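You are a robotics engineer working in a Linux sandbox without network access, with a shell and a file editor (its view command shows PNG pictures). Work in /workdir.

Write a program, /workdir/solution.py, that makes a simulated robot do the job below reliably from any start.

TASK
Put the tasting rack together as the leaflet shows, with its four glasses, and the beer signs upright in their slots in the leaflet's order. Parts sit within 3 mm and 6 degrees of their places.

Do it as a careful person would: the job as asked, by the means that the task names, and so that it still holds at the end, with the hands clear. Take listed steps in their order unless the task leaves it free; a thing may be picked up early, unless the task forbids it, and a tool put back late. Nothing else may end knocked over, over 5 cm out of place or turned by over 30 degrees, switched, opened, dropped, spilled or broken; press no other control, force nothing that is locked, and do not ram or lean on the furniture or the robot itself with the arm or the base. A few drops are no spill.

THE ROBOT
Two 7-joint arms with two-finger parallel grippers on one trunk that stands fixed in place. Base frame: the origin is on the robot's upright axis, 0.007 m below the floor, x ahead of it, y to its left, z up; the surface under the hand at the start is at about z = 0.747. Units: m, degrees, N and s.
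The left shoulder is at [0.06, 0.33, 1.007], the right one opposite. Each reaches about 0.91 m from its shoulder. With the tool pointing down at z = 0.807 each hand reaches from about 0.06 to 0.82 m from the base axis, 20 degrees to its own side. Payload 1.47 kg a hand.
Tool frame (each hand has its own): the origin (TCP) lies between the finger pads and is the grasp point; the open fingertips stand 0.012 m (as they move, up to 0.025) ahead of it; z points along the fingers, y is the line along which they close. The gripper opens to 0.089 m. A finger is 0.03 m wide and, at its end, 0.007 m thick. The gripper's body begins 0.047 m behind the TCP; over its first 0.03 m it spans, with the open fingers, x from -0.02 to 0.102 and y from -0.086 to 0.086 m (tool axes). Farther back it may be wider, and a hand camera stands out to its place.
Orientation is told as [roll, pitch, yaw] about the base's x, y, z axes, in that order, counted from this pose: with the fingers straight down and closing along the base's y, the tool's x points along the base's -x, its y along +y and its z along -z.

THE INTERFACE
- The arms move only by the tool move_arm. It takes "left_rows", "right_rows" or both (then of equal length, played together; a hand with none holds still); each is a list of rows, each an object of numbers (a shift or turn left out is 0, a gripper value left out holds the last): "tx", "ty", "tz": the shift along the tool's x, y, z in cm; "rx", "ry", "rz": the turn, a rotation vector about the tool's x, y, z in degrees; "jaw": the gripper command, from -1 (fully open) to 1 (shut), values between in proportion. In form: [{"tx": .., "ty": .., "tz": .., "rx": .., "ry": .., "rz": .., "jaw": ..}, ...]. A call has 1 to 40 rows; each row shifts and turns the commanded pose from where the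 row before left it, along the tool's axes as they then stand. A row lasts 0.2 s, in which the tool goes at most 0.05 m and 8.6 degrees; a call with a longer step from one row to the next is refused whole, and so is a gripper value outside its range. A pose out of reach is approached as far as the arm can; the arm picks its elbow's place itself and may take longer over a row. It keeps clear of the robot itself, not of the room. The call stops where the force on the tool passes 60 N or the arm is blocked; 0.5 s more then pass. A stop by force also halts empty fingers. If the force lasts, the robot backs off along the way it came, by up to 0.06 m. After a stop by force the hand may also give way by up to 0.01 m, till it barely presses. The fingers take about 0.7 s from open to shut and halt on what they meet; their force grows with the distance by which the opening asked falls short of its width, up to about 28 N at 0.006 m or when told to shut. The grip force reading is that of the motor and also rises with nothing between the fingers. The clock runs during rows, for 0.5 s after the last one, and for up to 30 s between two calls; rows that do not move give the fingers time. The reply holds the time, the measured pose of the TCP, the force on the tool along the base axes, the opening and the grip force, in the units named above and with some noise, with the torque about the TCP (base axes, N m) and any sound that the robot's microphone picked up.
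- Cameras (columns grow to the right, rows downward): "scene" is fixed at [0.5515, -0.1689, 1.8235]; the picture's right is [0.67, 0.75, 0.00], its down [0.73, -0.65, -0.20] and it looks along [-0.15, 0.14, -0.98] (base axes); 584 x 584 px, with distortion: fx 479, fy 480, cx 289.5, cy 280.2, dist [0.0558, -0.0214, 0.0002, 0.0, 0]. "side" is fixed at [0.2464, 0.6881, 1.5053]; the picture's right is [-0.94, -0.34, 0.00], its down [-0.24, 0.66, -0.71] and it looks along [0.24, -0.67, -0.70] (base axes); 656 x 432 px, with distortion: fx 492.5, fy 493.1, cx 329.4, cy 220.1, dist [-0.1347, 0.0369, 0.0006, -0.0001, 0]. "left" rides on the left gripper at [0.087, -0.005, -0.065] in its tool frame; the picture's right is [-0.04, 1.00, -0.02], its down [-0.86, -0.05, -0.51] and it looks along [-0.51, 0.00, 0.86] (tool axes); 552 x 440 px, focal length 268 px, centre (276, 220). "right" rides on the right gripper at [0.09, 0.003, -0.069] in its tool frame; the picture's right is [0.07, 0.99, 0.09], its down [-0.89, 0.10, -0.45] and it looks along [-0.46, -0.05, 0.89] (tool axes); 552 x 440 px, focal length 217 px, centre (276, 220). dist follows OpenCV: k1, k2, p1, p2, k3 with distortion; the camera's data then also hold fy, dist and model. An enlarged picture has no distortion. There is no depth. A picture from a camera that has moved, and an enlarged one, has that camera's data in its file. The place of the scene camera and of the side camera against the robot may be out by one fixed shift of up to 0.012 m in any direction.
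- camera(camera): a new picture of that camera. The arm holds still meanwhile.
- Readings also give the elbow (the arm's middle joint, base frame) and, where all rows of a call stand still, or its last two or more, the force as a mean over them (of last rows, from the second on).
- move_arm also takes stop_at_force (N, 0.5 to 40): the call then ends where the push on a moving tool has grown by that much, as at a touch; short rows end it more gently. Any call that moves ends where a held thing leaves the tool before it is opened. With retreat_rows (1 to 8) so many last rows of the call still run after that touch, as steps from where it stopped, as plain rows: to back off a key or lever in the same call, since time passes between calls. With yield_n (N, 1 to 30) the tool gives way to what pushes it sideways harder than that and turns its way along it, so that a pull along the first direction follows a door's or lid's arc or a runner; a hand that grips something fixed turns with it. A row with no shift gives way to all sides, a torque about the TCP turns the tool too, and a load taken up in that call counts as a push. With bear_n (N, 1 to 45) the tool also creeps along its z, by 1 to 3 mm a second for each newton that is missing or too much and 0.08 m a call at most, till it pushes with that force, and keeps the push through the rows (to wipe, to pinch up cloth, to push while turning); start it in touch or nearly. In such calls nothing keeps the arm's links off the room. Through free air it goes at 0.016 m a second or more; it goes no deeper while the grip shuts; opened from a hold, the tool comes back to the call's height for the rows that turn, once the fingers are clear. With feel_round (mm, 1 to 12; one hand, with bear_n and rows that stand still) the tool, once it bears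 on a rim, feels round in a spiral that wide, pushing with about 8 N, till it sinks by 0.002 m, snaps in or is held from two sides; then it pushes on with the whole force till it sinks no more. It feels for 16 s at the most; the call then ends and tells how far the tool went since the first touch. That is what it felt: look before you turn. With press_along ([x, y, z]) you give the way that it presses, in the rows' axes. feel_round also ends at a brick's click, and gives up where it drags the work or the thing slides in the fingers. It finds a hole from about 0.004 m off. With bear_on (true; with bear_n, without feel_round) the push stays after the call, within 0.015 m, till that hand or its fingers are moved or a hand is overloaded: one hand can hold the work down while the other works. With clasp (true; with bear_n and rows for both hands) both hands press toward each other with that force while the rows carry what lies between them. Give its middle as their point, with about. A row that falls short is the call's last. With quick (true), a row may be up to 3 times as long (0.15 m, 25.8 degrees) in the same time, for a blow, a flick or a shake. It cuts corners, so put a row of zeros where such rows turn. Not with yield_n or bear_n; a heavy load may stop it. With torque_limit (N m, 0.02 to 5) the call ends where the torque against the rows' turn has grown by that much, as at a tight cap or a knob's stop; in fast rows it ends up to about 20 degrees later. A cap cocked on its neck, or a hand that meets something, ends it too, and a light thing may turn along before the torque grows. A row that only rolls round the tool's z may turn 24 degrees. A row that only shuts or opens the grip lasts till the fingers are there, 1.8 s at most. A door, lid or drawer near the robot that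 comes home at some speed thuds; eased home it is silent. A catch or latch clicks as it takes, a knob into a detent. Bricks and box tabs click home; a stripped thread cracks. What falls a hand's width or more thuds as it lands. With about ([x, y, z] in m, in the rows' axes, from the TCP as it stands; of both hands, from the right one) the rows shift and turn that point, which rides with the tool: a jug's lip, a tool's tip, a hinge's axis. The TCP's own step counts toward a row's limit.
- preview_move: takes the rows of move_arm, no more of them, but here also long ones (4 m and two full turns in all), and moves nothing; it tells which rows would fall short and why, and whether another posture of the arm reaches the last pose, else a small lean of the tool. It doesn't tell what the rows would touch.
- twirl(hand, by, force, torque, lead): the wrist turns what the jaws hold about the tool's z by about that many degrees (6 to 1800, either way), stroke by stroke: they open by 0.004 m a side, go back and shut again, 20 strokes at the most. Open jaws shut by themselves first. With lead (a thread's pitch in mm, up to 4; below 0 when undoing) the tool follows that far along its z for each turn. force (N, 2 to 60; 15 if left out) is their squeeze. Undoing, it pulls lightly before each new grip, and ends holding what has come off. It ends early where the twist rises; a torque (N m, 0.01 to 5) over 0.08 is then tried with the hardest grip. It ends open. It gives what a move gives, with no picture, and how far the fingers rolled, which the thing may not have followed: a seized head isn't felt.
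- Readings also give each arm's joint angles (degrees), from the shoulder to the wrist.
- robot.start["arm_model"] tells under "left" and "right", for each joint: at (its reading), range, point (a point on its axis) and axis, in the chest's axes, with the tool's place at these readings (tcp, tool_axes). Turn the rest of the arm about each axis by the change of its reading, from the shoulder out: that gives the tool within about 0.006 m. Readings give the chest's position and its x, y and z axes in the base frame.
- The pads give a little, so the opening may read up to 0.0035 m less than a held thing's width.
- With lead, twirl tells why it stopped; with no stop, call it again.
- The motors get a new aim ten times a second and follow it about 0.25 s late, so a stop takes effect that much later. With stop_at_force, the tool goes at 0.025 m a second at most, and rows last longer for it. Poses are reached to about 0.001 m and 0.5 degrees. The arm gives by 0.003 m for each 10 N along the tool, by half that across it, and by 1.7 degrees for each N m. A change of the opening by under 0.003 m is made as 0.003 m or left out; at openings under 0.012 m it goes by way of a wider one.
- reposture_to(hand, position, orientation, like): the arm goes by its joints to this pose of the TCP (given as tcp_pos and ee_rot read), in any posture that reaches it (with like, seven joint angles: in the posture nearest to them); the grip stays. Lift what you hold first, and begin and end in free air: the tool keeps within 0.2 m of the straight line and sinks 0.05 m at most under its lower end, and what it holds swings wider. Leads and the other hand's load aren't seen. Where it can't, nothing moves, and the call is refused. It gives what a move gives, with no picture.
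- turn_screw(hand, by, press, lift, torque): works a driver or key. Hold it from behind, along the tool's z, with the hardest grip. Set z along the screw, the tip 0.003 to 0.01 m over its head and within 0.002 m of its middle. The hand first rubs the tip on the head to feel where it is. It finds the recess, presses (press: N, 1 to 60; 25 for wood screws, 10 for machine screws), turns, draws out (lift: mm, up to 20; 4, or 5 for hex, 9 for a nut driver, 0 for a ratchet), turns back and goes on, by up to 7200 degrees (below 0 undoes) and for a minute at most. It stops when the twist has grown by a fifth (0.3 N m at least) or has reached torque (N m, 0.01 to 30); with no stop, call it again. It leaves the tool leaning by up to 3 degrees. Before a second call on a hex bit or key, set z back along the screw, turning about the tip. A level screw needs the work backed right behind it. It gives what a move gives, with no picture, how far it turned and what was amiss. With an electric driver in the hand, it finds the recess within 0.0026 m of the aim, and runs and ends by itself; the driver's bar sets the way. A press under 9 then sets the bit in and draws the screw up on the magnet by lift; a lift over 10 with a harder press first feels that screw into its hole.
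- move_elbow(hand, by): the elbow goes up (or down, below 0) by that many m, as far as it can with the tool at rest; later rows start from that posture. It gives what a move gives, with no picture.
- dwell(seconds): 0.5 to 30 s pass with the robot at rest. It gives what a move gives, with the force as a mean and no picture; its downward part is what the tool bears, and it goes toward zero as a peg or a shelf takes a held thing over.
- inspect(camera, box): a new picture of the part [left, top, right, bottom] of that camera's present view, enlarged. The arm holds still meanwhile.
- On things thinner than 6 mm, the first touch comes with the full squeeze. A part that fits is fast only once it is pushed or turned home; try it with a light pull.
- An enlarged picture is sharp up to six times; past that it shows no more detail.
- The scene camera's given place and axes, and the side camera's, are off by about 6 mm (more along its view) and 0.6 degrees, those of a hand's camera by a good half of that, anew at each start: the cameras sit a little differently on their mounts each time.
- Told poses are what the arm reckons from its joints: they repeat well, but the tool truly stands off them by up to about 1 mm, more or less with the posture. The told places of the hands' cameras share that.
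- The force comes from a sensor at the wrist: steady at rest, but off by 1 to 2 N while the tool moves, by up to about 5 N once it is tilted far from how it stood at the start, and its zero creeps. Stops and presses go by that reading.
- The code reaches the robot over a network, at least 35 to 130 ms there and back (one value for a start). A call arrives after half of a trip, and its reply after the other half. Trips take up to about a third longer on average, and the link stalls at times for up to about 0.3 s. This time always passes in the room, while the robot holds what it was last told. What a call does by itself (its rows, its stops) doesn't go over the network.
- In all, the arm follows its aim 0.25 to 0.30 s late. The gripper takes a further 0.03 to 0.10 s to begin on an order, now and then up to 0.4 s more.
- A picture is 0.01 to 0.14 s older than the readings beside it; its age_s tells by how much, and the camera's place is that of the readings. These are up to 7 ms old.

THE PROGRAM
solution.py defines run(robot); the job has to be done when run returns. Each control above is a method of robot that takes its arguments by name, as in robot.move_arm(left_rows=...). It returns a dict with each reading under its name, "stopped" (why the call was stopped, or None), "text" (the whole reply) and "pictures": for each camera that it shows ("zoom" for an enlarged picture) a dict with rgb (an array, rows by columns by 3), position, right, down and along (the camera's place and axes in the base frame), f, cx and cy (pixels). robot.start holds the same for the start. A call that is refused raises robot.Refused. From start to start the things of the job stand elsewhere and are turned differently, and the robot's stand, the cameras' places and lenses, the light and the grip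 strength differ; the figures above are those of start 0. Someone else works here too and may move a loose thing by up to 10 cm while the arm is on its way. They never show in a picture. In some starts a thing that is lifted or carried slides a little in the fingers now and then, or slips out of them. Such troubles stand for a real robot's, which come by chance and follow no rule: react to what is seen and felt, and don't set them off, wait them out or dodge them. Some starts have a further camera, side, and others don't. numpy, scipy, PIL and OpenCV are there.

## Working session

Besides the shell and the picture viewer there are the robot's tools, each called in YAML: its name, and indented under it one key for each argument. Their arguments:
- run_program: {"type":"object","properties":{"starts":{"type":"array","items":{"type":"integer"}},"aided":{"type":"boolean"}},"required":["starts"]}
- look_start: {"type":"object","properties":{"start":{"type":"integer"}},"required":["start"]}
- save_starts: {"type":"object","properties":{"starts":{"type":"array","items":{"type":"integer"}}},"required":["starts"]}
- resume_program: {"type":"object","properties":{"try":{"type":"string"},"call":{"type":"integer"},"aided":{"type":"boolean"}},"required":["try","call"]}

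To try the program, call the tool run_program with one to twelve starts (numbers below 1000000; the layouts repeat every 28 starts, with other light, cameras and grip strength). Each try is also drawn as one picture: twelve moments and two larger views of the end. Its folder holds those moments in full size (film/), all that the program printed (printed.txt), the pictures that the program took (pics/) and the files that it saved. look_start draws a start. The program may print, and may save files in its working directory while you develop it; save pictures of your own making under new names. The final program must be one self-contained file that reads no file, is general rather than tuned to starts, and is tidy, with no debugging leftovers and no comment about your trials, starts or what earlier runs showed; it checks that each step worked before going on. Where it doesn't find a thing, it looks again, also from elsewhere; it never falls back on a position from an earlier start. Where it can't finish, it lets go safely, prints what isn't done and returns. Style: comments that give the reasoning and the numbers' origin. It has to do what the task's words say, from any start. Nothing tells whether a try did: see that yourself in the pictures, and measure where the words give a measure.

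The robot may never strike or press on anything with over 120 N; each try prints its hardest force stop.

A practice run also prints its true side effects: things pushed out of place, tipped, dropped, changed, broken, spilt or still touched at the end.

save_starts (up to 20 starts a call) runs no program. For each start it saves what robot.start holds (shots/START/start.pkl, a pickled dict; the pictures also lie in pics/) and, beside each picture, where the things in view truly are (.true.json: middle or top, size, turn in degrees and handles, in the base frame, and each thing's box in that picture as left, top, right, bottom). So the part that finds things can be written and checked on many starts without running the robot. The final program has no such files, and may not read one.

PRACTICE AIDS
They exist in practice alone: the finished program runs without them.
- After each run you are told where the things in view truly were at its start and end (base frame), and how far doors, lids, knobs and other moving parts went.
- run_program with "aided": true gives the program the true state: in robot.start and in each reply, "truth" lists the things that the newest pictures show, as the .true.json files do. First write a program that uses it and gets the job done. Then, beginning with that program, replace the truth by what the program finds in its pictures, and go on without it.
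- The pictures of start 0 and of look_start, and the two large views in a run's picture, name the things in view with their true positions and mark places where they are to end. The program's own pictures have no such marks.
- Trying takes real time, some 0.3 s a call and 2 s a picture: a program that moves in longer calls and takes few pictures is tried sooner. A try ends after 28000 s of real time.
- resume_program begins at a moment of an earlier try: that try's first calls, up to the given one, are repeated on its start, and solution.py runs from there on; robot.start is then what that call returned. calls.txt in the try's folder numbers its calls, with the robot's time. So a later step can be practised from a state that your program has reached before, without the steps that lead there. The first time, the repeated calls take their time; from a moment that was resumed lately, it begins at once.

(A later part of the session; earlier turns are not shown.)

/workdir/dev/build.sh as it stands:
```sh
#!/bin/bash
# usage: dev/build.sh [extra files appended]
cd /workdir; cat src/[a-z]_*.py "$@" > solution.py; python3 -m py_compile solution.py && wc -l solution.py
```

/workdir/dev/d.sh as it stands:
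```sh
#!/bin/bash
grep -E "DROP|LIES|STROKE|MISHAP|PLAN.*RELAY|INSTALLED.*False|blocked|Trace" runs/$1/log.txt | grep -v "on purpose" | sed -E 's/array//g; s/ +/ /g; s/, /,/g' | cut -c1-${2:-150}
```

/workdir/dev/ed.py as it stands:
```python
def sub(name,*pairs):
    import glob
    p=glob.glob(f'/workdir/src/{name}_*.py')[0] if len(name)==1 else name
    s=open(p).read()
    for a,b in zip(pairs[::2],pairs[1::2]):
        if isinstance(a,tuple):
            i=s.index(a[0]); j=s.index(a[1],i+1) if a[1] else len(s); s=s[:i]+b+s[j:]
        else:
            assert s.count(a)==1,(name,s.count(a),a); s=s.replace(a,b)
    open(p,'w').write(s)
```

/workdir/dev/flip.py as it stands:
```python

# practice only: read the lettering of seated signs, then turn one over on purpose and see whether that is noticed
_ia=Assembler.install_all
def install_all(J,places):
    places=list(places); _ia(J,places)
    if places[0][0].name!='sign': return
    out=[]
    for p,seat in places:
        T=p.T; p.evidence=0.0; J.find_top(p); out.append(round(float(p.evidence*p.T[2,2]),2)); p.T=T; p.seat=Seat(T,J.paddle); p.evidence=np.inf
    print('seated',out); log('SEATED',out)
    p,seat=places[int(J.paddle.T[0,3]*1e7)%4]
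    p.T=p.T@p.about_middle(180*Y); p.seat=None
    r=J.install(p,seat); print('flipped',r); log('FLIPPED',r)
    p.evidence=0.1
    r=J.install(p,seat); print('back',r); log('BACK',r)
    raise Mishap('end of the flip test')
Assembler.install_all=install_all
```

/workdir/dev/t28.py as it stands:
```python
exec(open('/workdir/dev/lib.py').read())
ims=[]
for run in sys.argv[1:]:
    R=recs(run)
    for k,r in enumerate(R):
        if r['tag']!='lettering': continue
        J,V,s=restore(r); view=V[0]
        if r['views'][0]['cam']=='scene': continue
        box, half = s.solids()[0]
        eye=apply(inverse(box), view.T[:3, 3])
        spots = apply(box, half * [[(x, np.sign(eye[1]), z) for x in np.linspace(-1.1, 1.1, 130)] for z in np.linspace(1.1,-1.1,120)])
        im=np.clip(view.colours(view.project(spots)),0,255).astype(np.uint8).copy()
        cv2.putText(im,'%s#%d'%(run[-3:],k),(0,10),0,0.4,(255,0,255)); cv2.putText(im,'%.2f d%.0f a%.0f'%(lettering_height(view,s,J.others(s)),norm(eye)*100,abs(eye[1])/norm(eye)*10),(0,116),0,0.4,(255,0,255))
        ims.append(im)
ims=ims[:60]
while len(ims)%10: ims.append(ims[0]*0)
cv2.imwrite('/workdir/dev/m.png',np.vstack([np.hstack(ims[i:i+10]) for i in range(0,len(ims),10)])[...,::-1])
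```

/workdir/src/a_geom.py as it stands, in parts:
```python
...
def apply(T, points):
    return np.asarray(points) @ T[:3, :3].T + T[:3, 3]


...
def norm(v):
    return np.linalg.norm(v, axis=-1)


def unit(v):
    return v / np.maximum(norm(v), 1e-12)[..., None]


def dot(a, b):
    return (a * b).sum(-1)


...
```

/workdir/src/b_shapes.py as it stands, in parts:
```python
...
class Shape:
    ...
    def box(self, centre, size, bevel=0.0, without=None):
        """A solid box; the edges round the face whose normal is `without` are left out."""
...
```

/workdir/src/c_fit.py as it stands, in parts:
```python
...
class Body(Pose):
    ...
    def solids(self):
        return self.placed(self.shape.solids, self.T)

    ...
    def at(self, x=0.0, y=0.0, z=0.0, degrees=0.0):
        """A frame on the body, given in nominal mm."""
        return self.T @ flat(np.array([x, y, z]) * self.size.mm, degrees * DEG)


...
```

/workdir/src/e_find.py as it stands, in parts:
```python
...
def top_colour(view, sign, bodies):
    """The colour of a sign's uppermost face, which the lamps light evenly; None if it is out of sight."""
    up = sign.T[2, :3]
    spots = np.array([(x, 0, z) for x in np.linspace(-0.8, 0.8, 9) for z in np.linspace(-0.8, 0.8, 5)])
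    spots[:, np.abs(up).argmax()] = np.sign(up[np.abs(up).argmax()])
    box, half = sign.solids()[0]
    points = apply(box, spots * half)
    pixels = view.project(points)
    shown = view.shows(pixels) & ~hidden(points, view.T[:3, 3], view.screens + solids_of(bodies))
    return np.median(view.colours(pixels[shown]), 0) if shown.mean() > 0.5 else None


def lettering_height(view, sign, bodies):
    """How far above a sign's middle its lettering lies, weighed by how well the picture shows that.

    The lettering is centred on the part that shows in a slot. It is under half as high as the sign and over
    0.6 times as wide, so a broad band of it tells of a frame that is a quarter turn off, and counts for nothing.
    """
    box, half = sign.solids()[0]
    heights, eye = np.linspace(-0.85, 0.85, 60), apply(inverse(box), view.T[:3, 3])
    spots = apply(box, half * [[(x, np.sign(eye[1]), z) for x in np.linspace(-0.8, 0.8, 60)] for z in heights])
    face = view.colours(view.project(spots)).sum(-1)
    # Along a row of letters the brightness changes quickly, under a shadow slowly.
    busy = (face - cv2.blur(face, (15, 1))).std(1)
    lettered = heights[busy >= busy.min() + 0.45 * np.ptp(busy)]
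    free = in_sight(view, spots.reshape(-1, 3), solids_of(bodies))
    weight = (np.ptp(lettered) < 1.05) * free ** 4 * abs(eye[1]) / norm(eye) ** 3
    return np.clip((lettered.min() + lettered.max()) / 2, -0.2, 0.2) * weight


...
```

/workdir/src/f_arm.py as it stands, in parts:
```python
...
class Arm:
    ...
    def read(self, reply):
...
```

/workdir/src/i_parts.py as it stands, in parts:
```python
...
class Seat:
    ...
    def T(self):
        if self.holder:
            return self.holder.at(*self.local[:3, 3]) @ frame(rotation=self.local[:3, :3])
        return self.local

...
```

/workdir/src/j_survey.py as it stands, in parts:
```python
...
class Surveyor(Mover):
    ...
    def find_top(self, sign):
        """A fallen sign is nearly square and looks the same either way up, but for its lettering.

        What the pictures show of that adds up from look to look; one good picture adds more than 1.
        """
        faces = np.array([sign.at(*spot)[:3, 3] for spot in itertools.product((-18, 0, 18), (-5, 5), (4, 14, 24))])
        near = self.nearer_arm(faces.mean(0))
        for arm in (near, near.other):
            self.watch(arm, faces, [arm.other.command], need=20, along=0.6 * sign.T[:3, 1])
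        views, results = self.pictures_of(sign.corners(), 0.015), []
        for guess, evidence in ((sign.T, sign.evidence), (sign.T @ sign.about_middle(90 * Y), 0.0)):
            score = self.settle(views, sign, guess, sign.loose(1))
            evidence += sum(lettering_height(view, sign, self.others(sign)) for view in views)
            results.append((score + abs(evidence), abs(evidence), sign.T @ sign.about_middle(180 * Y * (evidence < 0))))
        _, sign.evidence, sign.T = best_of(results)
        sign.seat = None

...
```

run_program:
  starts: [280,285,286,288]
  aided: true

```text
start 280: the program ran to its end; ended at 557 s after 279 calls; force stops 0; side effects: none; picture: runs/038_start280/film.png
truly, at the start (base frame, m): tasting paddle middle [0.46, -0.058, 0.756], turned -108.0 degrees; rack upright middle [0.407, -0.436, 0.786], turned 94.0 degrees; rack upright middle [0.509, -0.429, 0.786], turned 92.0 degrees; glass rail middle [0.635, -0.054, 0.764], turned -95.0 degrees; tasting glass middle [0.34, 0.001, 0.794], turned 124.0 degrees; tasting glass middle [0.396, 0.334, 0.794], turned 171.0 degrees; tasting glass middle [0.399, 0.172, 0.794], turned -103.0 degrees; tasting glass middle [0.667, 0.391, 0.794], turned 123.0 degrees; red beer sign middle [0.426, -0.352, 0.777], turned 94.0 degrees; green beer sign middle [0.373, -0.355, 0.777], turned 94.0 degrees; yellow beer sign middle [0.479, -0.348, 0.777], turned 94.0 degrees; black beer sign middle [0.533, -0.345, 0.777], turned 94.0 degrees; wooden rest middle [0.613, -0.017, 0.752], turned -110.0 degrees; slotted block middle [0.455, -0.386, 0.756], turned -86.0 degrees
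truly, at the end (base frame, m): tasting paddle middle [0.46, -0.055, 0.756], turned -109.0 degrees; rack upright middle [0.543, 0.119, 0.786], turned 71.0 degrees; rack upright middle [0.444, -0.165, 0.786], turned 70.0 degrees; glass rail middle [0.494, -0.023, 0.812], turned -109.0 degrees; tasting glass middle [0.34, 0.001, 0.794], turned 124.0 degrees; tasting glass middle [0.396, 0.334, 0.794], turned 171.0 degrees; tasting glass middle [0.399, 0.172, 0.794], turned -103.0 degrees; tasting glass middle [0.667, 0.391, 0.794], turned 123.0 degrees; red beer sign middle [0.473, 0.092, 0.777], turned 71.0 degrees; green beer sign middle [0.45, 0.028, 0.777], turned 70.0 degrees; yellow beer sign middle [0.428, -0.037, 0.777], turned 71.0 degrees; black beer sign middle [0.405, -0.1, 0.777], turned 70.0 degrees; slotted block middle [0.458, -0.386, 0.756], turned -87.0 degrees; wooden rest middle [0.613, -0.017, 0.752], turned -110.0 degrees
seated [-0.08, 0.06, 0.08, 0.14]
flipped True
back True
Giving up: end of the flip test.
Not in place: glass, glass, glass, glass.
BAD b/180ygr u[(0.3), (0.3)] r[(1.1)] s[(0.8), (1.0), (0.5), (0.5)] g[(170.8), (154.0), (165.9), (162.8)]

start 285: the program ran to its end; ended at 440 s after 226 calls; force stops 0; side effects: none; picture: runs/038_start285/film.png
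truly, at the start (base frame, m): tasting paddle middle [0.463, -0.012, 0.743], turned -75.0 degrees; rack upright middle [0.584, -0.352, 0.772], turned 94.0 degrees; rack upright middle [0.682, -0.345, 0.772], turned 94.0 degrees; glass rail middle [0.649, -0.009, 0.749], turned 90.0 degrees; tasting glass middle [0.609, 0.29, 0.78], turned -39.0 degrees; tasting glass middle [0.293, 0.408, 0.78], turned -24.0 degrees; tasting glass middle [0.315, 0.226, 0.78], turned 78.0 degrees; tasting glass middle [0.469, 0.392, 0.78], turned -146.0 degrees; red beer sign middle [0.704, -0.265, 0.764], turned 94.0 degrees; green beer sign middle [0.602, -0.272, 0.764], turned -86.0 degrees; yellow beer sign middle [0.551, -0.275, 0.764], turned -86.0 degrees; black beer sign middle [0.653, -0.269, 0.764], turned 94.0 degrees; wooden rest middle [0.62, 0.018, 0.74], turned -88.0 degrees; rack leaflet middle [0.803, 0.132, 0.861], turned -85.0 degrees
truly, at the end (base frame, m): tasting paddle middle [0.463, -0.011, 0.743], turned -75.0 degrees; rack upright middle [0.434, 0.17, 0.772], turned 105.0 degrees; rack upright middle [0.51, -0.106, 0.772], turned 105.0 degrees; glass rail middle [0.472, 0.032, 0.797], turned 105.0 degrees; tasting glass middle [0.609, 0.29, 0.78], turned -39.0 degrees; tasting glass middle [0.293, 0.408, 0.78], turned -24.0 degrees; tasting glass middle [0.315, 0.226, 0.78], turned 78.0 degrees; tasting glass middle [0.469, 0.392, 0.78], turned -146.0 degrees; red beer sign middle [0.393, 0.11, 0.764], turned -75.0 degrees; green beer sign middle [0.411, 0.049, 0.764], turned -75.0 degrees; yellow beer sign middle [0.428, -0.014, 0.764], turned -75.0 degrees; black beer sign middle [0.445, -0.076, 0.764], turned 105.0 degrees; slotted block middle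 [0.629, -0.304, 0.743], turned -86.0 degrees; wooden rest middle [0.619, 0.019, 0.74], turned -87.0 degrees
seated [-0.0, 0.05, -0.0, 0.04]
flipped True
back True
Giving up: end of the flip test.
Not in place: glass, glass, glass, glass.
BAD bygr/180 u[(0.3), (0.3)] r[(0.9)] s[(0.4), (0.4), (0.7), (1.2)] g[(341.3), (280.1), (220.9), (166.0)]

start 286: the program ran to its end; ended at 479 s after 237 calls; force stops 0; side effects: none; picture: runs/038_start286/film.png
truly, at the start (base frame, m): tasting paddle middle [0.452, 0.122, 0.759], turned -89.0 degrees; rack upright middle [0.5, -0.246, 0.79], turned 64.0 degrees; rack upright middle [0.596, -0.289, 0.79], turned 66.0 degrees; glass rail middle [0.589, 0.151, 0.768], turned 106.0 degrees; tasting glass middle [0.392, 0.538, 0.798], turned 3.0 degrees; tasting glass middle [0.603, 0.387, 0.798], turned -52.0 degrees; tasting glass middle [0.503, 0.419, 0.798], turned -95.0 degrees; tasting glass middle [0.318, 0.338, 0.798], turned -77.0 degrees; red beer sign middle [0.507, -0.157, 0.781], turned 66.0 degrees; green beer sign middle [0.657, -0.223, 0.781], turned 66.0 degrees; yellow beer sign middle [0.557, -0.179, 0.781], turned -114.0 degrees; black beer sign middle [0.607, -0.201, 0.781], turned -114.0 degrees; slotted block middle [0.567, -0.224, 0.759], turned -114.0 degrees; wooden rest middle [0.597, 0.134, 0.756], turned -91.0 degrees; rack leaflet middle [0.815, 0.159, 0.891], turned -94.0 degrees
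truly, at the end (base frame, m): tasting paddle middle [0.452, 0.122, 0.759], turned -89.0 degrees; rack upright middle [0.471, 0.318, 0.79], turned 91.0 degrees; rack upright middle [0.475, 0.011, 0.79], turned 91.0 degrees; glass rail middle [0.473, 0.164, 0.817], turned 91.0 degrees; tasting glass middle [0.392, 0.538, 0.798], turned 3.0 degrees; tasting glass middle [0.603, 0.387, 0.798], turned -52.0 degrees; tasting glass middle [0.503, 0.419, 0.798], turned -95.0 degrees; tasting glass middle [0.318, 0.338, 0.798], turned -77.0 degrees; red beer sign middle [0.412, 0.268, 0.781], turned 91.0 degrees; green beer sign middle [0.413, 0.199, 0.781], turned 91.0 degrees; yellow beer sign middle [0.415, 0.129, 0.781], turned 91.0 degrees; black beer sign middle [0.415, 0.06, 0.781], turned -89.0 degrees; slotted block middle [0.567, -0.224, 0.759], turned -114.0 degrees; wooden rest middle [0.598, 0.134, 0.756], turned -91.0 degrees
seated [-0.0, 0.0, -0.05, -0.09]
flipped True
back True
Giving up: end of the flip test.
Not in place: glass, glass, glass, glass.
BAD by/180gr u[(0.4), (0.4)] r[(1.2)] s[(0.9), (0.7), (1.1), (1.1)] g[(319.2), (260.5), (208.6), (154.8)]

start 288: the program ran to its end; ended at 590 s after 305 calls; force stops 0; side effects: none; picture: runs/038_start288/film.png
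truly, at the start (base frame, m): tasting paddle middle [0.409, -0.033, 0.743], turned -84.0 degrees; rack upright middle [0.348, -0.466, 0.772], turned 110.0 degrees; rack upright middle [0.442, -0.431, 0.772], turned 110.0 degrees; glass rail middle [0.656, -0.203, 0.749], turned -79.0 degrees; tasting glass middle [0.432, 0.317, 0.781], turned 89.0 degrees; tasting glass middle [0.555, 0.243, 0.781], turned 21.0 degrees; tasting glass middle [0.607, 0.351, 0.781], turned 21.0 degrees; tasting glass middle [0.709, 0.165, 0.781], turned -105.0 degrees; red beer sign middle [0.343, -0.382, 0.764], turned 110.0 degrees; green beer sign middle [0.392, -0.364, 0.764], turned -70.0 degrees; yellow beer sign middle [0.294, -0.4, 0.764], turned -70.0 degrees; black beer sign middle [0.441, -0.347, 0.764], turned 110.0 degrees; slotted block middle [0.38, -0.406, 0.743], turned -70.0 degrees; wooden rest middle [0.619, -0.142, 0.741], turned -100.0 degrees
truly, at the end (base frame, m): 
seated [-0.05, 0.0, -0.09, -0.1]
Looking again: the sign does not go in.
flipped True
back True
Giving up: end of the flip test.
Not in place: glass, glass, glass, glass.
no truth
```

```bash
cd /workdir && python3 dev/t28.py 38_280 38_285 38_286 38_288; grep -n "def hidden" -A22 src/c_fit.py
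```

```text
131:def hidden(points, eye, boxes):
132-    """Which points have one of the boxes (frame, half size) between them and the eye."""
133-    result = np.zeros(len(points), bool)
134-    for T, half in boxes:
135-        back = inverse(T)
136-        start = apply(back, points)
137-        way = apply(back, eye) - start + 1e-12
138-        inner = half - 0.45 * MM                        # so that a box does not hide its own edges
139-        low, high = (-inner - start) / way, (inner - start) / way
140-        enter = np.minimum(low, high).max(1)
141-        leave = np.maximum(low, high).min(1)
142-        result |= (enter < leave) & (leave > 0) & (enter < 1)
143-    return result
144-
145-
146-def outline(view, body, others=(), piece=12):
147-    """A body's edges as this picture should show them, in pieces about `piece` pixels long.
148-
149-    Returns each piece's middle (body frame), its sample pixels, its normal in the picture,
150-    how many pixels off the true edge may lie, and the number of pieces on its edge.
151-    """
152-    mm, eye = body.size.mm, view.T[:3, 3]
153-    local_eye = apply(inverse(body.T), eye) / mm
```

View /workdir/dev/m.png

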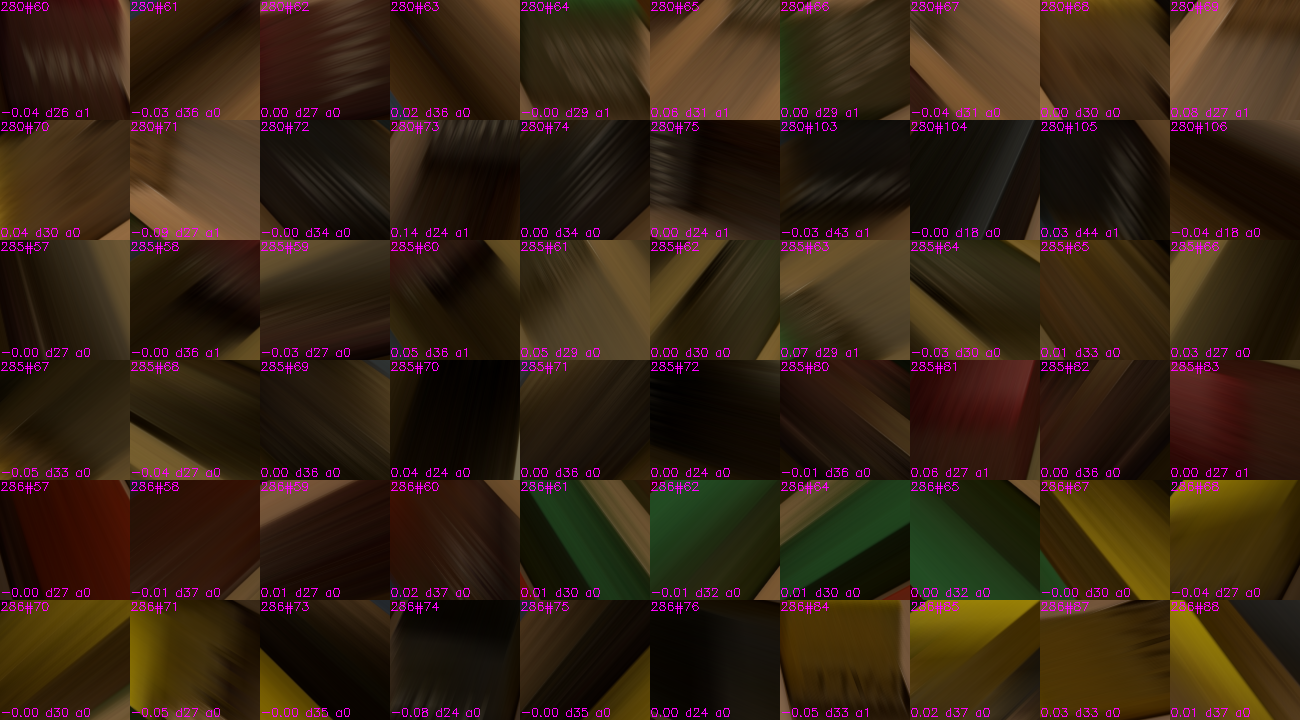

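```bash
cd /workdir && cat > /tmp/e4.py <<'EOF'
exec(open('dev/ed.py').read())
sub('j','''        faces = np.array([sign.at(*spot)[:3, 3] for spot in itertools.product((-18, 0, 18), (-5, 5), (4, 14, 24))])
''','''        box, half = sign.solids()[0]
        faces = apply(box, half * list(itertools.product((-0.7, 0, 0.7), (-0.87, 0.87), (-0.45, 0, 0.45))))
''','along=0.6 * sign.T[:3, 1]','along=box[:3, 1]')
sub('e','free ** 4 * abs(eye[1]) / norm(eye) ** 3','free ** 4 * max(abs(unit(eye)[1]) - 0.1, 0) / dot(eye, eye)')
EOF
python3 /tmp/e4.py; dev/build.sh dev/dbg.py dev/flip.py; dev/d.sh 038_start288 | tail -30 | cut -c1-200
```

```text
2809 solution.py
 184 345 PLAN sign 18.13 right w46 (270,144,0) [ -0. -22. -7.] from [ 0.373 -0.027 0.777] to [ 0.566 -0.384 0.738] None RELAY
 256 496 MISHAP the sign does not go in
 299 583 MISHAP end of the flip test
```

run_program:
  starts: [280,285,286,288]
  aided: true

```text
start 280: the program ran to its end; ended at 1093 s after 531 calls; force stops 0; side effects: none; picture: runs/039_start280/film.png
truly, at the start (base frame, m): tasting paddle middle [0.46, -0.058, 0.756], turned -108.0 degrees; rack upright middle [0.407, -0.436, 0.786], turned 94.0 degrees; rack upright middle [0.509, -0.429, 0.786], turned 92.0 degrees; glass rail middle [0.635, -0.054, 0.764], turned -95.0 degrees; tasting glass middle [0.34, 0.001, 0.794], turned 124.0 degrees; tasting glass middle [0.396, 0.334, 0.794], turned 171.0 degrees; tasting glass middle [0.399, 0.172, 0.794], turned -103.0 degrees; tasting glass middle [0.667, 0.391, 0.794], turned 123.0 degrees; red beer sign middle [0.426, -0.352, 0.777], turned 94.0 degrees; green beer sign middle [0.373, -0.355, 0.777], turned 94.0 degrees; yellow beer sign middle [0.479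, -0.348, 0.777], turned 94.0 degrees; black beer sign middle [0.533, -0.345, 0.777], turned 94.0 degrees; wooden rest middle [0.613, -0.017, 0.752], turned -110.0 degrees; slotted block middle [0.455, -0.386, 0.756], turned -86.0 degrees
truly, at the end (base frame, m): tasting paddle middle [0.463, -0.055, 0.756], turned -108.0 degrees; rack upright middle [0.543, 0.12, 0.786], turned 72.0 degrees; rack upright middle [0.448, -0.166, 0.786], turned 71.0 degrees; glass rail middle [0.496, -0.023, 0.812], turned -108.0 degrees; tasting glass middle [0.34, 0.001, 0.794], turned 124.0 degrees; tasting glass middle [0.396, 0.334, 0.794], turned 171.0 degrees; tasting glass middle [0.399, 0.172, 0.794], turned -103.0 degrees; tasting glass middle [0.667, 0.391, 0.794], turned 123.0 degrees; red beer sign middle [0.473, 0.092, 0.777], turned 72.0 degrees; green beer sign middle [0.452, 0.028, 0.777], turned 71.0 degrees; yellow beer sign middle [0.43, -0.037, 0.777], turned 72.0 degrees; black beer sign middle [0.408, -0.102, 0.777], turned 71.0 degrees; slotted block middle [0.466, -0.383, 0.756], turned -88.0 degrees; wooden rest middle [0.598, -0.077, 0.752], turned -112.0 degrees
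Looking again: the rail is not where it should be.
seated [0.79, 0.85, 0.44, 1.09]
Looking again: the sign does not go in.
Looking again: the sign is not where it should be.
flipped True
Looking again: the sign does not go in.
back True
Giving up: end of the flip test.
Not in place: glass, glass, glass, glass.
BAD bygr u[(0.5), (0.5)] r[(1.1)] s[(1.0), (0.5), (0.8), (0.4)] g[(173.5), (156.4), (167.4), (162.9)]

start 285: the program ran to its end; ended at 804 s after 361 calls; force stops 0; side effects: none; picture: runs/039_start285/film.png
truly, at the start (base frame, m): tasting paddle middle [0.463, -0.012, 0.743], turned -75.0 degrees; rack upright middle [0.584, -0.352, 0.772], turned 94.0 degrees; rack upright middle [0.682, -0.345, 0.772], turned 94.0 degrees; glass rail middle [0.649, -0.009, 0.749], turned 90.0 degrees; tasting glass middle [0.609, 0.29, 0.78], turned -39.0 degrees; tasting glass middle [0.293, 0.408, 0.78], turned -24.0 degrees; tasting glass middle [0.315, 0.226, 0.78], turned 78.0 degrees; tasting glass middle [0.469, 0.392, 0.78], turned -146.0 degrees; red beer sign middle [0.704, -0.265, 0.764], turned 94.0 degrees; green beer sign middle [0.602, -0.272, 0.764], turned -86.0 degrees; yellow beer sign middle [0.551, -0.275, 0.764], turned -86.0 degrees; black beer sign middle [0.653, -0.269, 0.764], turned 94.0 degrees; wooden rest middle [0.62, 0.018, 0.74], turned -88.0 degrees; rack leaflet middle [0.803, 0.132, 0.861], turned -85.0 degrees
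truly, at the end (base frame, m): tasting paddle middle [0.463, -0.012, 0.743], turned -75.0 degrees; rack upright middle [0.433, 0.169, 0.772], turned 105.0 degrees; rack upright middle [0.51, -0.106, 0.772], turned 105.0 degrees; glass rail middle [0.472, 0.032, 0.797], turned 106.0 degrees; tasting glass middle [0.609, 0.29, 0.78], turned -39.0 degrees; tasting glass middle [0.293, 0.408, 0.78], turned -24.0 degrees; tasting glass middle [0.315, 0.226, 0.78], turned 78.0 degrees; tasting glass middle [0.469, 0.392, 0.78], turned -146.0 degrees; red beer sign middle [0.392, 0.11, 0.764], turned 106.0 degrees; green beer sign middle [0.41, 0.048, 0.764], turned -75.0 degrees; yellow beer sign middle [0.427, -0.015, 0.764], turned -74.0 degrees; black beer sign middle [0.445, -0.077, 0.764], turned 105.0 degrees; slotted block middle [0.628, -0.305, 0.743], turned -86.0 degrees; wooden rest middle [0.619, 0.019, 0.74], turned -87.0 degrees
seated [0.92, 0.8, 0.75, 0.59]
Looking again: no place for the right hand to wait.
flipped True
Looking again: no place for the right hand to wait.
back True
Giving up: end of the flip test.
Not in place: glass, glass, glass, glass.
BAD bygr u[(0.7), (0.7)] r[(1.1)] s[(0.2), (0.6), (0.2), (0.5)] g[(341.7), (280.3), (220.9), (165.6)]

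start 286: the program ran to its end; ended at 934 s after 373 calls; force stops 0; side effects: none; picture: runs/039_start286/film.png
truly, at the start (base frame, m): tasting paddle middle [0.452, 0.122, 0.759], turned -89.0 degrees; rack upright middle [0.5, -0.246, 0.79], turned 64.0 degrees; rack upright middle [0.596, -0.289, 0.79], turned 66.0 degrees; glass rail middle [0.589, 0.151, 0.768], turned 106.0 degrees; tasting glass middle [0.392, 0.538, 0.798], turned 3.0 degrees; tasting glass middle [0.603, 0.387, 0.798], turned -52.0 degrees; tasting glass middle [0.503, 0.419, 0.798], turned -95.0 degrees; tasting glass middle [0.318, 0.338, 0.798], turned -77.0 degrees; red beer sign middle [0.507, -0.157, 0.781], turned 66.0 degrees; green beer sign middle [0.657, -0.223, 0.781], turned 66.0 degrees; yellow beer sign middle [0.557, -0.179, 0.781], turned -114.0 degrees; black beer sign middle [0.607, -0.201, 0.781], turned -114.0 degrees; slotted block middle [0.567, -0.224, 0.759], turned -114.0 degrees; wooden rest middle [0.597, 0.134, 0.756], turned -91.0 degrees; rack leaflet middle [0.815, 0.159, 0.891], turned -94.0 degrees
truly, at the end (base frame, m): tasting paddle middle [0.452, 0.122, 0.759], turned -89.0 degrees; rack upright middle [0.471, 0.318, 0.79], turned 90.0 degrees; rack upright middle [0.475, 0.01, 0.79], turned 90.0 degrees; glass rail middle [0.473, 0.164, 0.817], turned 90.0 degrees; tasting glass middle [0.392, 0.538, 0.798], turned 3.0 degrees; tasting glass middle [0.603, 0.387, 0.798], turned -52.0 degrees; tasting glass middle [0.503, 0.419, 0.798], turned -95.0 degrees; tasting glass middle [0.318, 0.338, 0.798], turned -77.0 degrees; red beer sign middle [0.413, 0.268, 0.781], turned 91.0 degrees; green beer sign middle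 [0.414, 0.198, 0.781], turned 91.0 degrees; yellow beer sign middle [0.415, 0.129, 0.781], turned -89.0 degrees; black beer sign middle [0.416, 0.06, 0.781], turned -89.0 degrees; wooden rest middle [0.598, 0.133, 0.756], turned -91.0 degrees; slotted block middle [0.568, -0.224, 0.759], turned -114.0 degrees
seated [0.64, 0.57, 0.49, 0.69]
Looking again: no place for the left hand to wait.
flipped True
Looking again: no place for the left hand to wait.
back True
Giving up: end of the flip test.
Not in place: glass, glass, glass, glass.
BAD bygr u[(0.6), (0.6)] r[(1.1)] s[(1.2), (0.9), (0.7), (0.9)] g[(319.7), (261.0), (208.9), (155.3)]

start 288: the program ran to its end; ended at 582 s after 290 calls; force stops 0; side effects: none; picture: runs/039_start288/film.png
truly, at the start (base frame, m): tasting paddle middle [0.409, -0.033, 0.743], turned -84.0 degrees; rack upright middle [0.348, -0.466, 0.772], turned 110.0 degrees; rack upright middle [0.442, -0.431, 0.772], turned 110.0 degrees; glass rail middle [0.656, -0.203, 0.749], turned -79.0 degrees; tasting glass middle [0.432, 0.317, 0.781], turned 89.0 degrees; tasting glass middle [0.555, 0.243, 0.781], turned 21.0 degrees; tasting glass middle [0.607, 0.351, 0.781], turned 21.0 degrees; tasting glass middle [0.709, 0.165, 0.781], turned -105.0 degrees; red beer sign middle [0.343, -0.382, 0.764], turned 110.0 degrees; green beer sign middle [0.392, -0.364, 0.764], turned -70.0 degrees; yellow beer sign middle [0.294, -0.4, 0.764], turned -70.0 degrees; black beer sign middle [0.441, -0.347, 0.764], turned 110.0 degrees; slotted block middle [0.38, -0.406, 0.743], turned -70.0 degrees; wooden rest middle [0.619, -0.142, 0.741], turned -100.0 degrees
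truly, at the end (base frame, m): tasting paddle middle [0.409, -0.032, 0.743], turned -84.0 degrees; rack upright middle [0.411, 0.155, 0.772], turned 96.0 degrees; rack upright middle [0.439, -0.135, 0.772], turned 96.0 degrees; glass rail middle [0.425, 0.01, 0.798], turned -84.0 degrees; tasting glass middle [0.432, 0.317, 0.781], turned 89.0 degrees; tasting glass middle [0.555, 0.243, 0.781], turned 21.0 degrees; tasting glass middle [0.607, 0.351, 0.781], turned 21.0 degrees; tasting glass middle [0.709, 0.165, 0.781], turned -105.0 degrees; red beer sign middle [0.359, 0.103, 0.764], turned -84.0 degrees; green beer sign middle [0.366, 0.037, 0.764], turned -84.0 degrees; yellow beer sign middle [0.372, -0.029, 0.764], turned -84.0 degrees; black beer sign middle [0.379, -0.094, 0.764], turned 96.0 degrees; slotted block middle [0.38, -0.407, 0.743], turned -70.0 degrees; wooden rest middle [0.618, -0.142, 0.741], turned -100.0 degrees
seated [0.65, 0.67, 0.6, 0.53]
Looking again: the fingers met something on their way to the sign.
flipped True
back True
Giving up: end of the flip test.
Not in place: glass, glass, glass, glass.
BAD bygr u[(0.3), (0.3)] r[(0.6)] s[(0.3), (1.1), (0.5), (1.0)] g[(353.0), (295.0), (241.0), (194.6)]
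```

```bash
cd /workdir && grep -n "PLAN\|MISHAP\|FOUND\|SITS" runs/039_start280/log.txt | cut -c1-170; cat dev/v.sh
```

```text
40:  36    73 FOUND rail [ 0.636 -0.055  0.77 ] [0.  0.2 1. ] [ 0.4 -0.3  0.3]
46:  40    87 PLAN upright 1.58 right w12 (180, 0, 0) [ 0.  0. 53.] from [ 0.406 -0.436  0.765] to [0.539 0.117 0.765] paddle 
65:  57   118 SITS upright [ 0.4  0.3 -0.2 -0.1 -0.2 -0. ] True
66:  57   118 PLAN upright 1.03 right w12 (180, 0, 0) [ 0.  0. 53.] from [ 0.509 -0.43   0.765] to [ 0.445 -0.168  0.765] paddle 
86:  75   151 SITS upright [ 0.1  0.1 -0.3 -0.3 -0.  -0.6] True
87:  75   151 PLAN rail 2.09 right w60 (180, 0, 0) [ 0.  0. 11.] from [ 0.636 -0.055  0.77 ] to [ 0.493 -0.025  0.819] paddle 
104:  92   183 MISHAP the rail is not where it should be
124: 119   230 FOUND rail [ 0.471 -0.089  0.815] [-0.2 -0.   1. ] [ 0.  -0.7  0.3]
125: 119   230 PLAN rail 1.46 right w60 (180, 0, 0) [ 0.  0. 11.] from [ 0.471 -0.089  0.815] to [ 0.493 -0.025  0.819] paddle 
143: 137   262 SITS rail [ 0.1 -0.5 -0.7 -0.3  0.2  0.2] True
145: 140   263 PLAN sign 1.70 right w5 (0, 0, 0) [ 0.  0. 47.] from [ 0.425 -0.352  0.765] to [0.47  0.089 0.765] paddle 
164: 158   294 SITS sign [-0.5  0.   0.   0.1  0.2  0.4] True
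165: 158   294 PLAN sign 1.95 right w5 (0, 0, 0) [ 0.  0. 47.] from [ 0.373 -0.356  0.765] to [0.449 0.025 0.765] paddle 
184: 175   327 SITS sign [ 0.2  0.2 -0.1 -0.1  0.1 -0.3] True
185: 175   327 PLAN sign 1.18 right w5 (0, 0, 0) [ 0.  0. 47.] from [ 0.48  -0.349  0.765] to [ 0.428 -0.039  0.765] paddle 
204: 193   360 SITS sign [ 0.   0.4  0.3 -0.  -0.1 -0. ] True
205: 193   360 PLAN sign 1.29 right w5 (0, 0, 0) [ 0.  0. 47.] from [ 0.533 -0.345  0.765] to [ 0.407 -0.103  0.765] paddle 
224: 211   390 SITS sign [ 0.  -0.   0.1  0.3  0.  -0.4] True
247: 224   409 PLAN sign 20.29 right w5 (0, 0, 180) [  0.   0. -21.] from [0.451 0.025 0.79 ] to [ 0.479 -0.349  0.79 ] block RELAY
268: 245   486 SITS sign [-0.1  0.3 -0.1 -0.1 -0.1 -0.3] True
269: 245   486 PLAN sign 13.96 right w5 (180, 135, 0) [-17.   0.  -5.] from [ 0.48  -0.349  0.79 ] to [ 0.533 -0.333  0.78 ] block RELAY
288: 263   549 SITS sign [-0.5 -0.   1.4  0.1  0.3 -0. ] True
289: 263   549 PLAN sign 7.94 right w5 (0, 315, 0) [-17.   0.  30.] from [ 0.534 -0.336  0.78 ] to [ 0.481 -0.35   0.765] block RELAY
339: 312   618 MISHAP the sign does not go in
349: 323   636 FOUND sign [ 0.537 -0.334  0.78 ] [-1. -0.  0.] [ 0.5 -1.1  0.3]
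350: 323   636 PLAN sign 8.11 right w5 (180, 45, 0) [-17.   0.  30.] from [ 0.537 -0.334  0.78 ] to [ 0.483 -0.349  0.765] block RELAY
365: 338   684 MISHAP the sign is not where it should be
372: 346   697 FOUND sign [ 0.539 -0.333  0.782] [-1.  0. -0.] [ 1.2 -0.   2. ]
373: 346   697 PLAN sign 8.66 right w5 (0, -36, 0) [-15.   0.  35.] from [ 0.539 -0.333  0.782] to [ 0.43  -0.355  0.765] block RELAY
391: 364   754 SITS sign [ 0.1 -0.6  0.3  0.   0.   0. ] True
392: 364   754 PLAN sign 1.51 right w5 (180, 0, 0) [ 0.  0. 47.] from [ 0.432 -0.35   0.766] to [0.45  0.026 0.765] paddle 
416: 387   793 SITS sign [ 0.3 -0.1 -0.1  0.  -0.4 -0.2] True
425: 392   800 PLAN sign 20.24 right w5 (180, 0, 180) [  0.   0. -21.] from [0.451 0.027 0.791] to [ 0.541 -0.345  0.79 ] block RELAY
474: 440   887 MISHAP the sign does not go in
494: 467   917 FOUND sign [0.387 0.045 0.749] [-0.  1.  0.] [-0.1 -1.4 -0.2]
503: 472   930 PLAN sign 19.20 right w47 (90, 108, 0) [ 0. 24.  5.] from [0.412 0.041 0.75 ] to [ 0.502 -0.236  0.75 ] None RELAY
518: 487   997 SITS sign [-0.6  0.3  0.5 -0.1  0.1 -0. ] False
519: 487   997 PLAN sign 9.08 right w47 (270, -45, 0) [ 0. 23. 29.] from [ 0.501 -0.236  0.75 ] to [ 0.491 -0.347  0.765] block RELAY
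539: 506  1052 SITS sign [-0.1 -0.5  0.  -0.1 -0.1 -0.4] True
540: 506  1052 PLAN sign 1.44 right w5 (0, 0, 0) [ 0.  0. 47.] from [ 0.492 -0.347  0.765] to [0.451 0.027 0.765] paddle 
559: 524  1083 SITS sign [-0.3  0.5 -0.1  0.1  0.1 -0.1] True
561: 524  1083 MISHAP end of the flip test
#!/bin/bash
awk -v a=$2 -v b=$3 '$1>=a && $1<=b' runs/$1/log.txt | sed -E "s/array//g; s/ +/ /g; s/ M \[[^]]*\]//; s/spin.*gap -?[0-9]+//; s/\[\(\[.*//; s/'stop_at_force': //; s/\(right hand\)|\(left hand\)//; s/the force on the tool //; s/', '/:/g" | cut -c1-${4:-135}
```

```bash
cd /workdir && dev/v.sh 039_start280 75 119 170; dev/v.sh 039_start280 392 442 170
```

```text
 75 151 paddle#27 [-0.5 0.3 0.2] [('r:1.00/142'), ('l:0.97/66')] 
 75 151 measure#28 upright [ 0.4 0.3 -0.4 -0.4 -0.1 -0.4] [('r:0.89/60'), ('l:0.81/96')] [-0.9 0.3 -0. ]
 75 151 SITS upright [ 0.1 0.1 -0.3 -0.3 -0. -0.6] True
 75 151 PLAN rail 2.09 right w60 (180, 0, 0) [ 0. 0. 11.] from [ 0.636 -0.055 0.77 ] to [ 0.493 -0.025 0.819] paddle 
 76 156 l 11 [0.317 0.279 1.017] e [ 0.5 0.1 -0.5] w88.7 F [ 0.1 -0.2 0.4]  
 77 161 r 23 [ 0.645 -0.056 0.824] e [-0.6 0. 1.6] w88.4 F [ 0.2 -0.2 0. ]  
 78 161 measure#29 rail [ 6.5 9.3 -1.1 0.3 -0.1 -1.5] [('r:0.84/197')] [ 7.7 67. 1. ]
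 79 163 r 6 [ 0.637 -0.048 0.827] e [ 0.9 -0.1 -0.4] w69.7 F [ 0.1 -0.1 -0.1]  
 80 166 r 12 [ 0.63 -0.047 0.783] e [ 0.6 -0. -1.6] w69.7 F [ 0.1 -0.2 0.3]  {6} 
 81 168 r 3 [ 0.63 -0.048 0.783] e [ 0. 0.1 -0.6] w59.5 F [ 0.2 -0.2 0.1]  
 82 170 r 5 [ 0.63 -0.047 0.803] e [ 0.3 -0.1 -0.1] w59.5 F [ 0. -0.4 -1. ]  {20} 
 83 173 r 14 [ 0.492 -0.025 0.863] e [-0.4 -0.4 0.3] w59.5 F [ 0.1 -0.1 -1. ]  
 85 173 paddle#30 [-0.1 0.5 -0.1] [('r:0.95/22'), ('l:0.95/196')] 
 85 173 measure#31 rail [ 0.2 -0.7 0.9 -0.5 -0.1 -0.2] [('r:0.89/145'), ('l:0.55/205')] [20.9 65. 0.7]
 86 176 r 4 [ 0.493 -0.025 0.852] e [-0. 0.1 0.5] w59.5 F [ 0.1 -0.2 -0.7]  
 87 179 r 12 [ 0.492 -0.024 0.83 ] e [-0. -0.4 -0.5] w59.5 F [0.3 0.1 1.9]  {5} 
 88 180 r 3 [ 0.492 -0.025 0.829] e [-0.3 -0.2 0.8] w69.7 F [ 0.1 -0.2 0. ]  
 89 182 r 6 [ 0.493 -0.025 0.884] e [-0. -0. -0.4] w69.7 F [ 0.1 -0.2 0. ]  
 90 183 r 3 [ 0.493 -0.025 0.884] e [ 0.1 -0.3 -0. ] w88.4 F [ 0.1 -0.2 -0.2]  
 92 183 paddle#32 [-0.2 0.1 0. ] [('r:0.99/80'), ('l:0.93/169')] 
 92 183 MISHAP the rail is not where it should be
 93 187 r 12 [ 0.493 -0.025 0.967] e [-0.1 -0.1 0.4] w88.4 F [ 0.1 -0.2 0. ]  
 94 190 l 8 [0.441 0.168 0.936] e [-0.6 0.1 0.8] w88.7 F [0.2 0. 0.7]  
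 96 190 guess#34 0.31 [ 0.493 -0.024 0.819] [ 0. -0.15 0.99] lr [22.6 66.2 4.4]
 97 192 repost r [ 35.067 11.464 -0. 102.839 0.196 65.835 -99.782] [ 33.6 11.5 1.6 102.7 -0.3 65.9 -99.5] [ 0.493 -0.025 0.967]
 98 194 r 5 [ 0.493 -0.024 0.967] e [0.6 0.1 0. ] w88.4 F [ 0.3 -0.2 0. ]  
 100 194 guess#35 0.25 [ 0.491 -0.023 0.82 ] [-0. -0. 1.] lr [19.8 66.7 4.5]
 101 202 r 33 [ 0.544 -0.218 0.936] e [0.2 0.9 0.7] w88.4 F [ 0.3 -0.1 -0.1]  
 102 205 l 8 [ 0.493 -0.024 0.967] e [ 0.5 0.4 -0.3] w88.7 F [ 0.2 -0.3 0.3]  
 104 205 fallen#36 0.14
 105 207 repost l [ 39.287 17.372 -0. 94.707 0.072 67.993 129.332] [ 38.1 17.3 1.3 94.8 -0.3 67.9 129.5] [ 0.493 -0.024 0.967]
 106 210 l 11 [0.313 0.176 0.967] e [-0.5 -0.7 -0.3] w88.7 F [ 0.7 -0.4 0.4]  
 107 212 repost r [ 13.031 6.63 -0. 114.235 -0.113 59.035 87.916] [ 18.9 6.7 -6.1 114.2 0.8 59. 87.3] [ 0.543 -0.218 0.936]
 108 214 r 9 [0.414 0.003 0.937] e [-0.2 -0.1 0. ] w88.4 F [ 0.3 -0.2 0. ]  
 110 214 guess#37 0.33 [0.314 0.174 0.769] [0.01 0.04 1. ] lr [-157.6 264.1 -46.3]
 112 214 guess#38 0.34 [0.301 0.113 0.761] [ 0.01 -0.3 0.95] lr [-168.3 203.3 -53.6]
 113 220 l 10 [0.5 0.25 1.027] e [-0.2 0.5 -0.3] w88.7 F [ 0.2 -0.1 0.7]  
 116 220 resting#39 [ 0.462 -0.08 0.765] 2
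 117 230 r 6 [ 0.472 -0.091 0.967] e [ 1.1 0.1 -0.1] w88.4 F [ 0.2 -0.1 0.1]  
 119 230 guess#40 0.96 [ 0.471 -0.089 0.815] [-0.22 -0. 0.97] lr [ 0. -0.7 0.3]
 119 230 FOUND rail [ 0.471 -0.089 0.815] [-0.2 -0. 1. ] [ 0. -0.7 0.3]
 119 230 PLAN rail 1.46 right w60 (180, 0, 0) [ 0. 0. 11.] from [ 0.471 -0.089 0.815] to [ 0.493 -0.025 0.819] paddle 
 392 800 lettering#139 -0.4307570571117399
 392 800 lettering#140 -0.3662747085297185
 392 800 lettering#141 0.0
 392 800 lettering#142 -0.0
 392 800 PLAN sign 20.24 right w5 (180, 0, 180) [ 0. 0. -21.] from [0.451 0.027 0.791] to [ 0.541 -0.345 0.79 ] block RELAY
 393 832 l 7 [0.398 0.186 1.077] e [-0.3 -0.6 0. ] w88.7 F [0.6 0. 0.3]  
 394 835 r 11 [0.451 0.026 0.857] e [-0.6 0.2 0.7] w88.7 F [ 0.3 0.1 -0.1]  
 395 835 measure#143 sign [-0.5 1. 0.2 -0.1 -0.1 -0.5] [('r:0.95/21')] [-0.4 0.8 1.4]
 396 837 r 4 [0.45 0.027 0.857] e [-0.4 0.4 0. ] w21.8 F [ 0.3 0.1 -0.1]  
 397 840 r 12 [0.451 0.028 0.813] e [ 0.6 0. -0.7] w21.8 F [ 0.2 -0.2 -0.1]  {6} 
 398 841 r 3 [0.45 0.028 0.813] e [ 0.2 -0.1 -0.2] w5.1 F [ 0.4 -0.1 0.1]  
 399 843 r 4 [0.451 0.028 0.832] e [ 0.2 0.1 -0.7] w5.1 F [ 0.2 -0.2 -0.6]  {20} 
 400 848 r 21 [ 0.541 -0.345 0.841] e [-0.6 0.7 -0.8] w5.1 F [ 0.4 -0.2 -0.1]  
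 402 848 block#144 [0.1 0.1 0.1] [('r:0.99/103'), ('l:1.00/118')] 
 402 848 measure#145 sign [ 0.6 -0.4 0.5 -0.9 0.2 0.2] [('r:0.75/49'), ('l:0.82/31')] [ 0.8 -0.2 0.2]
 403 850 r 4 [ 0.54 -0.343 0.831] e [0.5 0.3 0. ] w5.1 F [ 0.5 -0.1 -0.3]  
 404 852 r 10 [ 0.54 -0.344 0.822] e [ 0.4 0.7 -11.4] w5.1 F [ 0.3 -0.1 -0.1]  {5} stopped in row 7 : changed by as much as was asked; the commanded pose now lies on the 
 405 853 r 2 [ 0.539 -0.343 0.83 ] e [ 0.6 -0.7 0.4] w5.1 F [ 0.3 -0.1 -0.4]  
 407 853 block#146 [-0.4 0.6 -0.3] [('r:0.99/90'), ('l:1.00/110')] 
 407 853 measure#147 sign [ 0.3 -0.3 0.3 0.1 0.2 -0.1] [('r:0.94/49'), ('l:0.89/29')] [0.3 0.4 0.3]
 408 855 r 2 [ 0.54 -0.344 0.831] e [-0.5 -0.5 -0.4] w5.1 F [ 0.4 0. -0.4]  
 409 857 r 10 [ 0.541 -0.344 0.822] e [ -0.2 0.4 -11. ] w5.1 F [ 0.3 0. -0.3]  {5} stopped in row 7 : changed by as much as was asked; the commanded pose now lies on the 
 410 858 r 2 [ 0.54 -0.343 0.831] e [ 0.5 -0.7 0.2] w5.1 F [ 0.2 0. -0.4]  
 412 858 block#148 [-0. 0.2 -0.1] [('r:1.00/89'), ('l:1.00/110')] 
 412 858 measure#149 sign [ 0.1 0.1 0.1 -0. 0. -0.1] [('r:0.90/49'), ('l:0.91/29')] [ 0.7 0.4 -0.4]
 413 859 r 2 [ 0.54 -0.344 0.831] e [ 0.6 -0.5 -0.1] w5.1 F [ 0.3 0. -0.4]  
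 414 862 r 10 [ 0.541 -0.345 0.822] e [ -0.3 0.6 -10.6] w5.1 F [ 0.3 0. -0.1]  {5} stopped in row 7 : changed by as much as was asked; the commanded pose now lies on the 
 415 863 r 2 [ 0.54 -0.344 0.831] e [ 0.8 -0.2 0.1] w5.1 F [ 0.2 0.1 -0.3]  
 417 863 block#150 [-0.2 0.5 -0.1] [('r:0.98/90'), ('l:1.00/111')] 
 417 863 measure#151 sign [ 0.2 -0.1 0.1 0.1 0. -0.1] [('r:0.92/49'), ('l:0.79/29')] [ 0.5 -0.4 -0.3]
 418 864 r 2 [ 0.54 -0.342 0.832] e [ 0.2 -0.7 -0.6] w5.1 F [ 0.2 -0.1 -0.4]  
 419 866 r 10 [ 0.541 -0.342 0.822] e [ 0. 0.2 -10.6] w5.1 F [0.4 0. 0.4]  {5} stopped in row 7 : changed by as much as was asked; the commanded pose now lies on the row'
 420 867 r 2 [ 0.541 -0.342 0.831] e [ 0.4 0.1 -0.2] w5.1 F [ 0.3 -0.1 -0.2]  
 422 867 block#152 [-0. 0.1 -0. ] [('r:1.00/85'), ('l:1.00/110')] 
 422 867 measure#153 sign [ 0.1 -0. 0. 0.1 0.1 -0.4] [('r:0.94/49'), ('l:0.70/29')] [ 0.4 -0.3 0.2]
 423 869 r 2 [ 0.543 -0.343 0.831] e [-0.1 0.4 0.2] w5.1 F [ 0.3 -0.1 -0.2]  
 424 871 r 10 [ 0.542 -0.343 0.822] e [ 0.1 0.3 -10.7] w5.1 F [ 0.2 -0.2 -0.3]  {5} stopped in row 7 : changed by as much as was asked; the commanded pose now lies on the
 425 872 r 2 [ 0.542 -0.343 0.831] e [ 0.3 0.1 -0.2] w5.1 F [ 0.3 -0.3 -0.3]  
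 427 872 block#154 [-0. 0.8 -0.2] [('r:0.99/88'), ('l:1.00/110')] 
 427 872 measure#155 sign [ 0.3 -0.2 0.1 -0.2 -0.1 0.1] [('r:0.87/49'), ('l:0.82/29')] [ 0.6 -0.7 0. ]
 428 874 r 2 [ 0.541 -0.343 0.831] e [ 0.5 -0.1 0.2] w5.1 F [ 0.5 0. -0.4]  
 429 876 r 10 [ 0.542 -0.343 0.822] e [ 0. 0.8 -10.7] w5.1 F [ 0.4 -0.1 -0.1]  {5} stopped in row 8 : changed by as much as was asked; the commanded pose now lies on the 
 430 877 r 2 [ 0.54 -0.343 0.831] e [-0.1 -0.6 -0.1] w5.1 F [ 0.2 -0.1 -0.5]  
 432 877 block#156 [-0.2 0.6 -0.2] [('r:0.96/82'), ('l:1.00/110')] 
 432 877 measure#157 sign [-0.2 -0. 0.2 -0.2 -0.2 0.2] [('r:0.98/49'), ('l:0.98/29')] [ 0.9 -0.6 -0.2]
 433 878 r 2 [ 0.542 -0.346 0.831] e [-0. -0.8 0.6] w5.1 F [ 0.2 0. -0.4]  
 434 881 r 10 [ 0.543 -0.345 0.822] e [ 0.4 0.7 -10.3] w5.1 F [ 0.3 -0.1 0.2]  {5} stopped in row 8 : changed by as much as was asked; the commanded pose now lies on the 
 435 882 r 2 [ 0.542 -0.346 0.831] e [-0.3 -0.4 0.3] w5.1 F [ 0.1 0. -0.3]  
 437 882 block#158 [-0.2 0.8 -0.1] [('r:0.97/91'), ('l:1.00/110')] 
 437 882 measure#159 sign [-0. 0.3 -0. -0.1 0. 0.2] [('r:0.94/49'), ('l:0.80/29')] [ 0.3 -0.5 -0.4]
 438 884 r 3 [ 0.543 -0.341 0.832] e [-0.1 -0.7 -0.3] w5.1 F [ 0.2 -0.2 -0.2]  
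 439 886 r 10 [ 0.544 -0.341 0.822] e [ 0.3 0.3 -10.4] w5.1 F [ 0.2 -0.2 0.5]  {5} stopped in row 8 : changed by as much as was asked; the commanded pose now lies on the 
 440 887 r 2 [ 0.543 -0.341 0.831] e [-0. -0.3 0.6] w5.1 F [ 0.2 0. -0.4]  
 440 887 MISHAP the sign does not go in
 441 892 r 21 [0.45 0.029 0.84 ] e [-0.2 -0.2 -0.3] w5.1 F [ 0.1 -0.1 -0.1]  
 442 894 r 11 [0.451 0.029 0.826] e [ 0.4 1. -18.9] w5.1 F [0.2 0.1 0.5]  {3} stopped in row 7 : changed by as much as was asked; the commanded pose now lies on the row's
```

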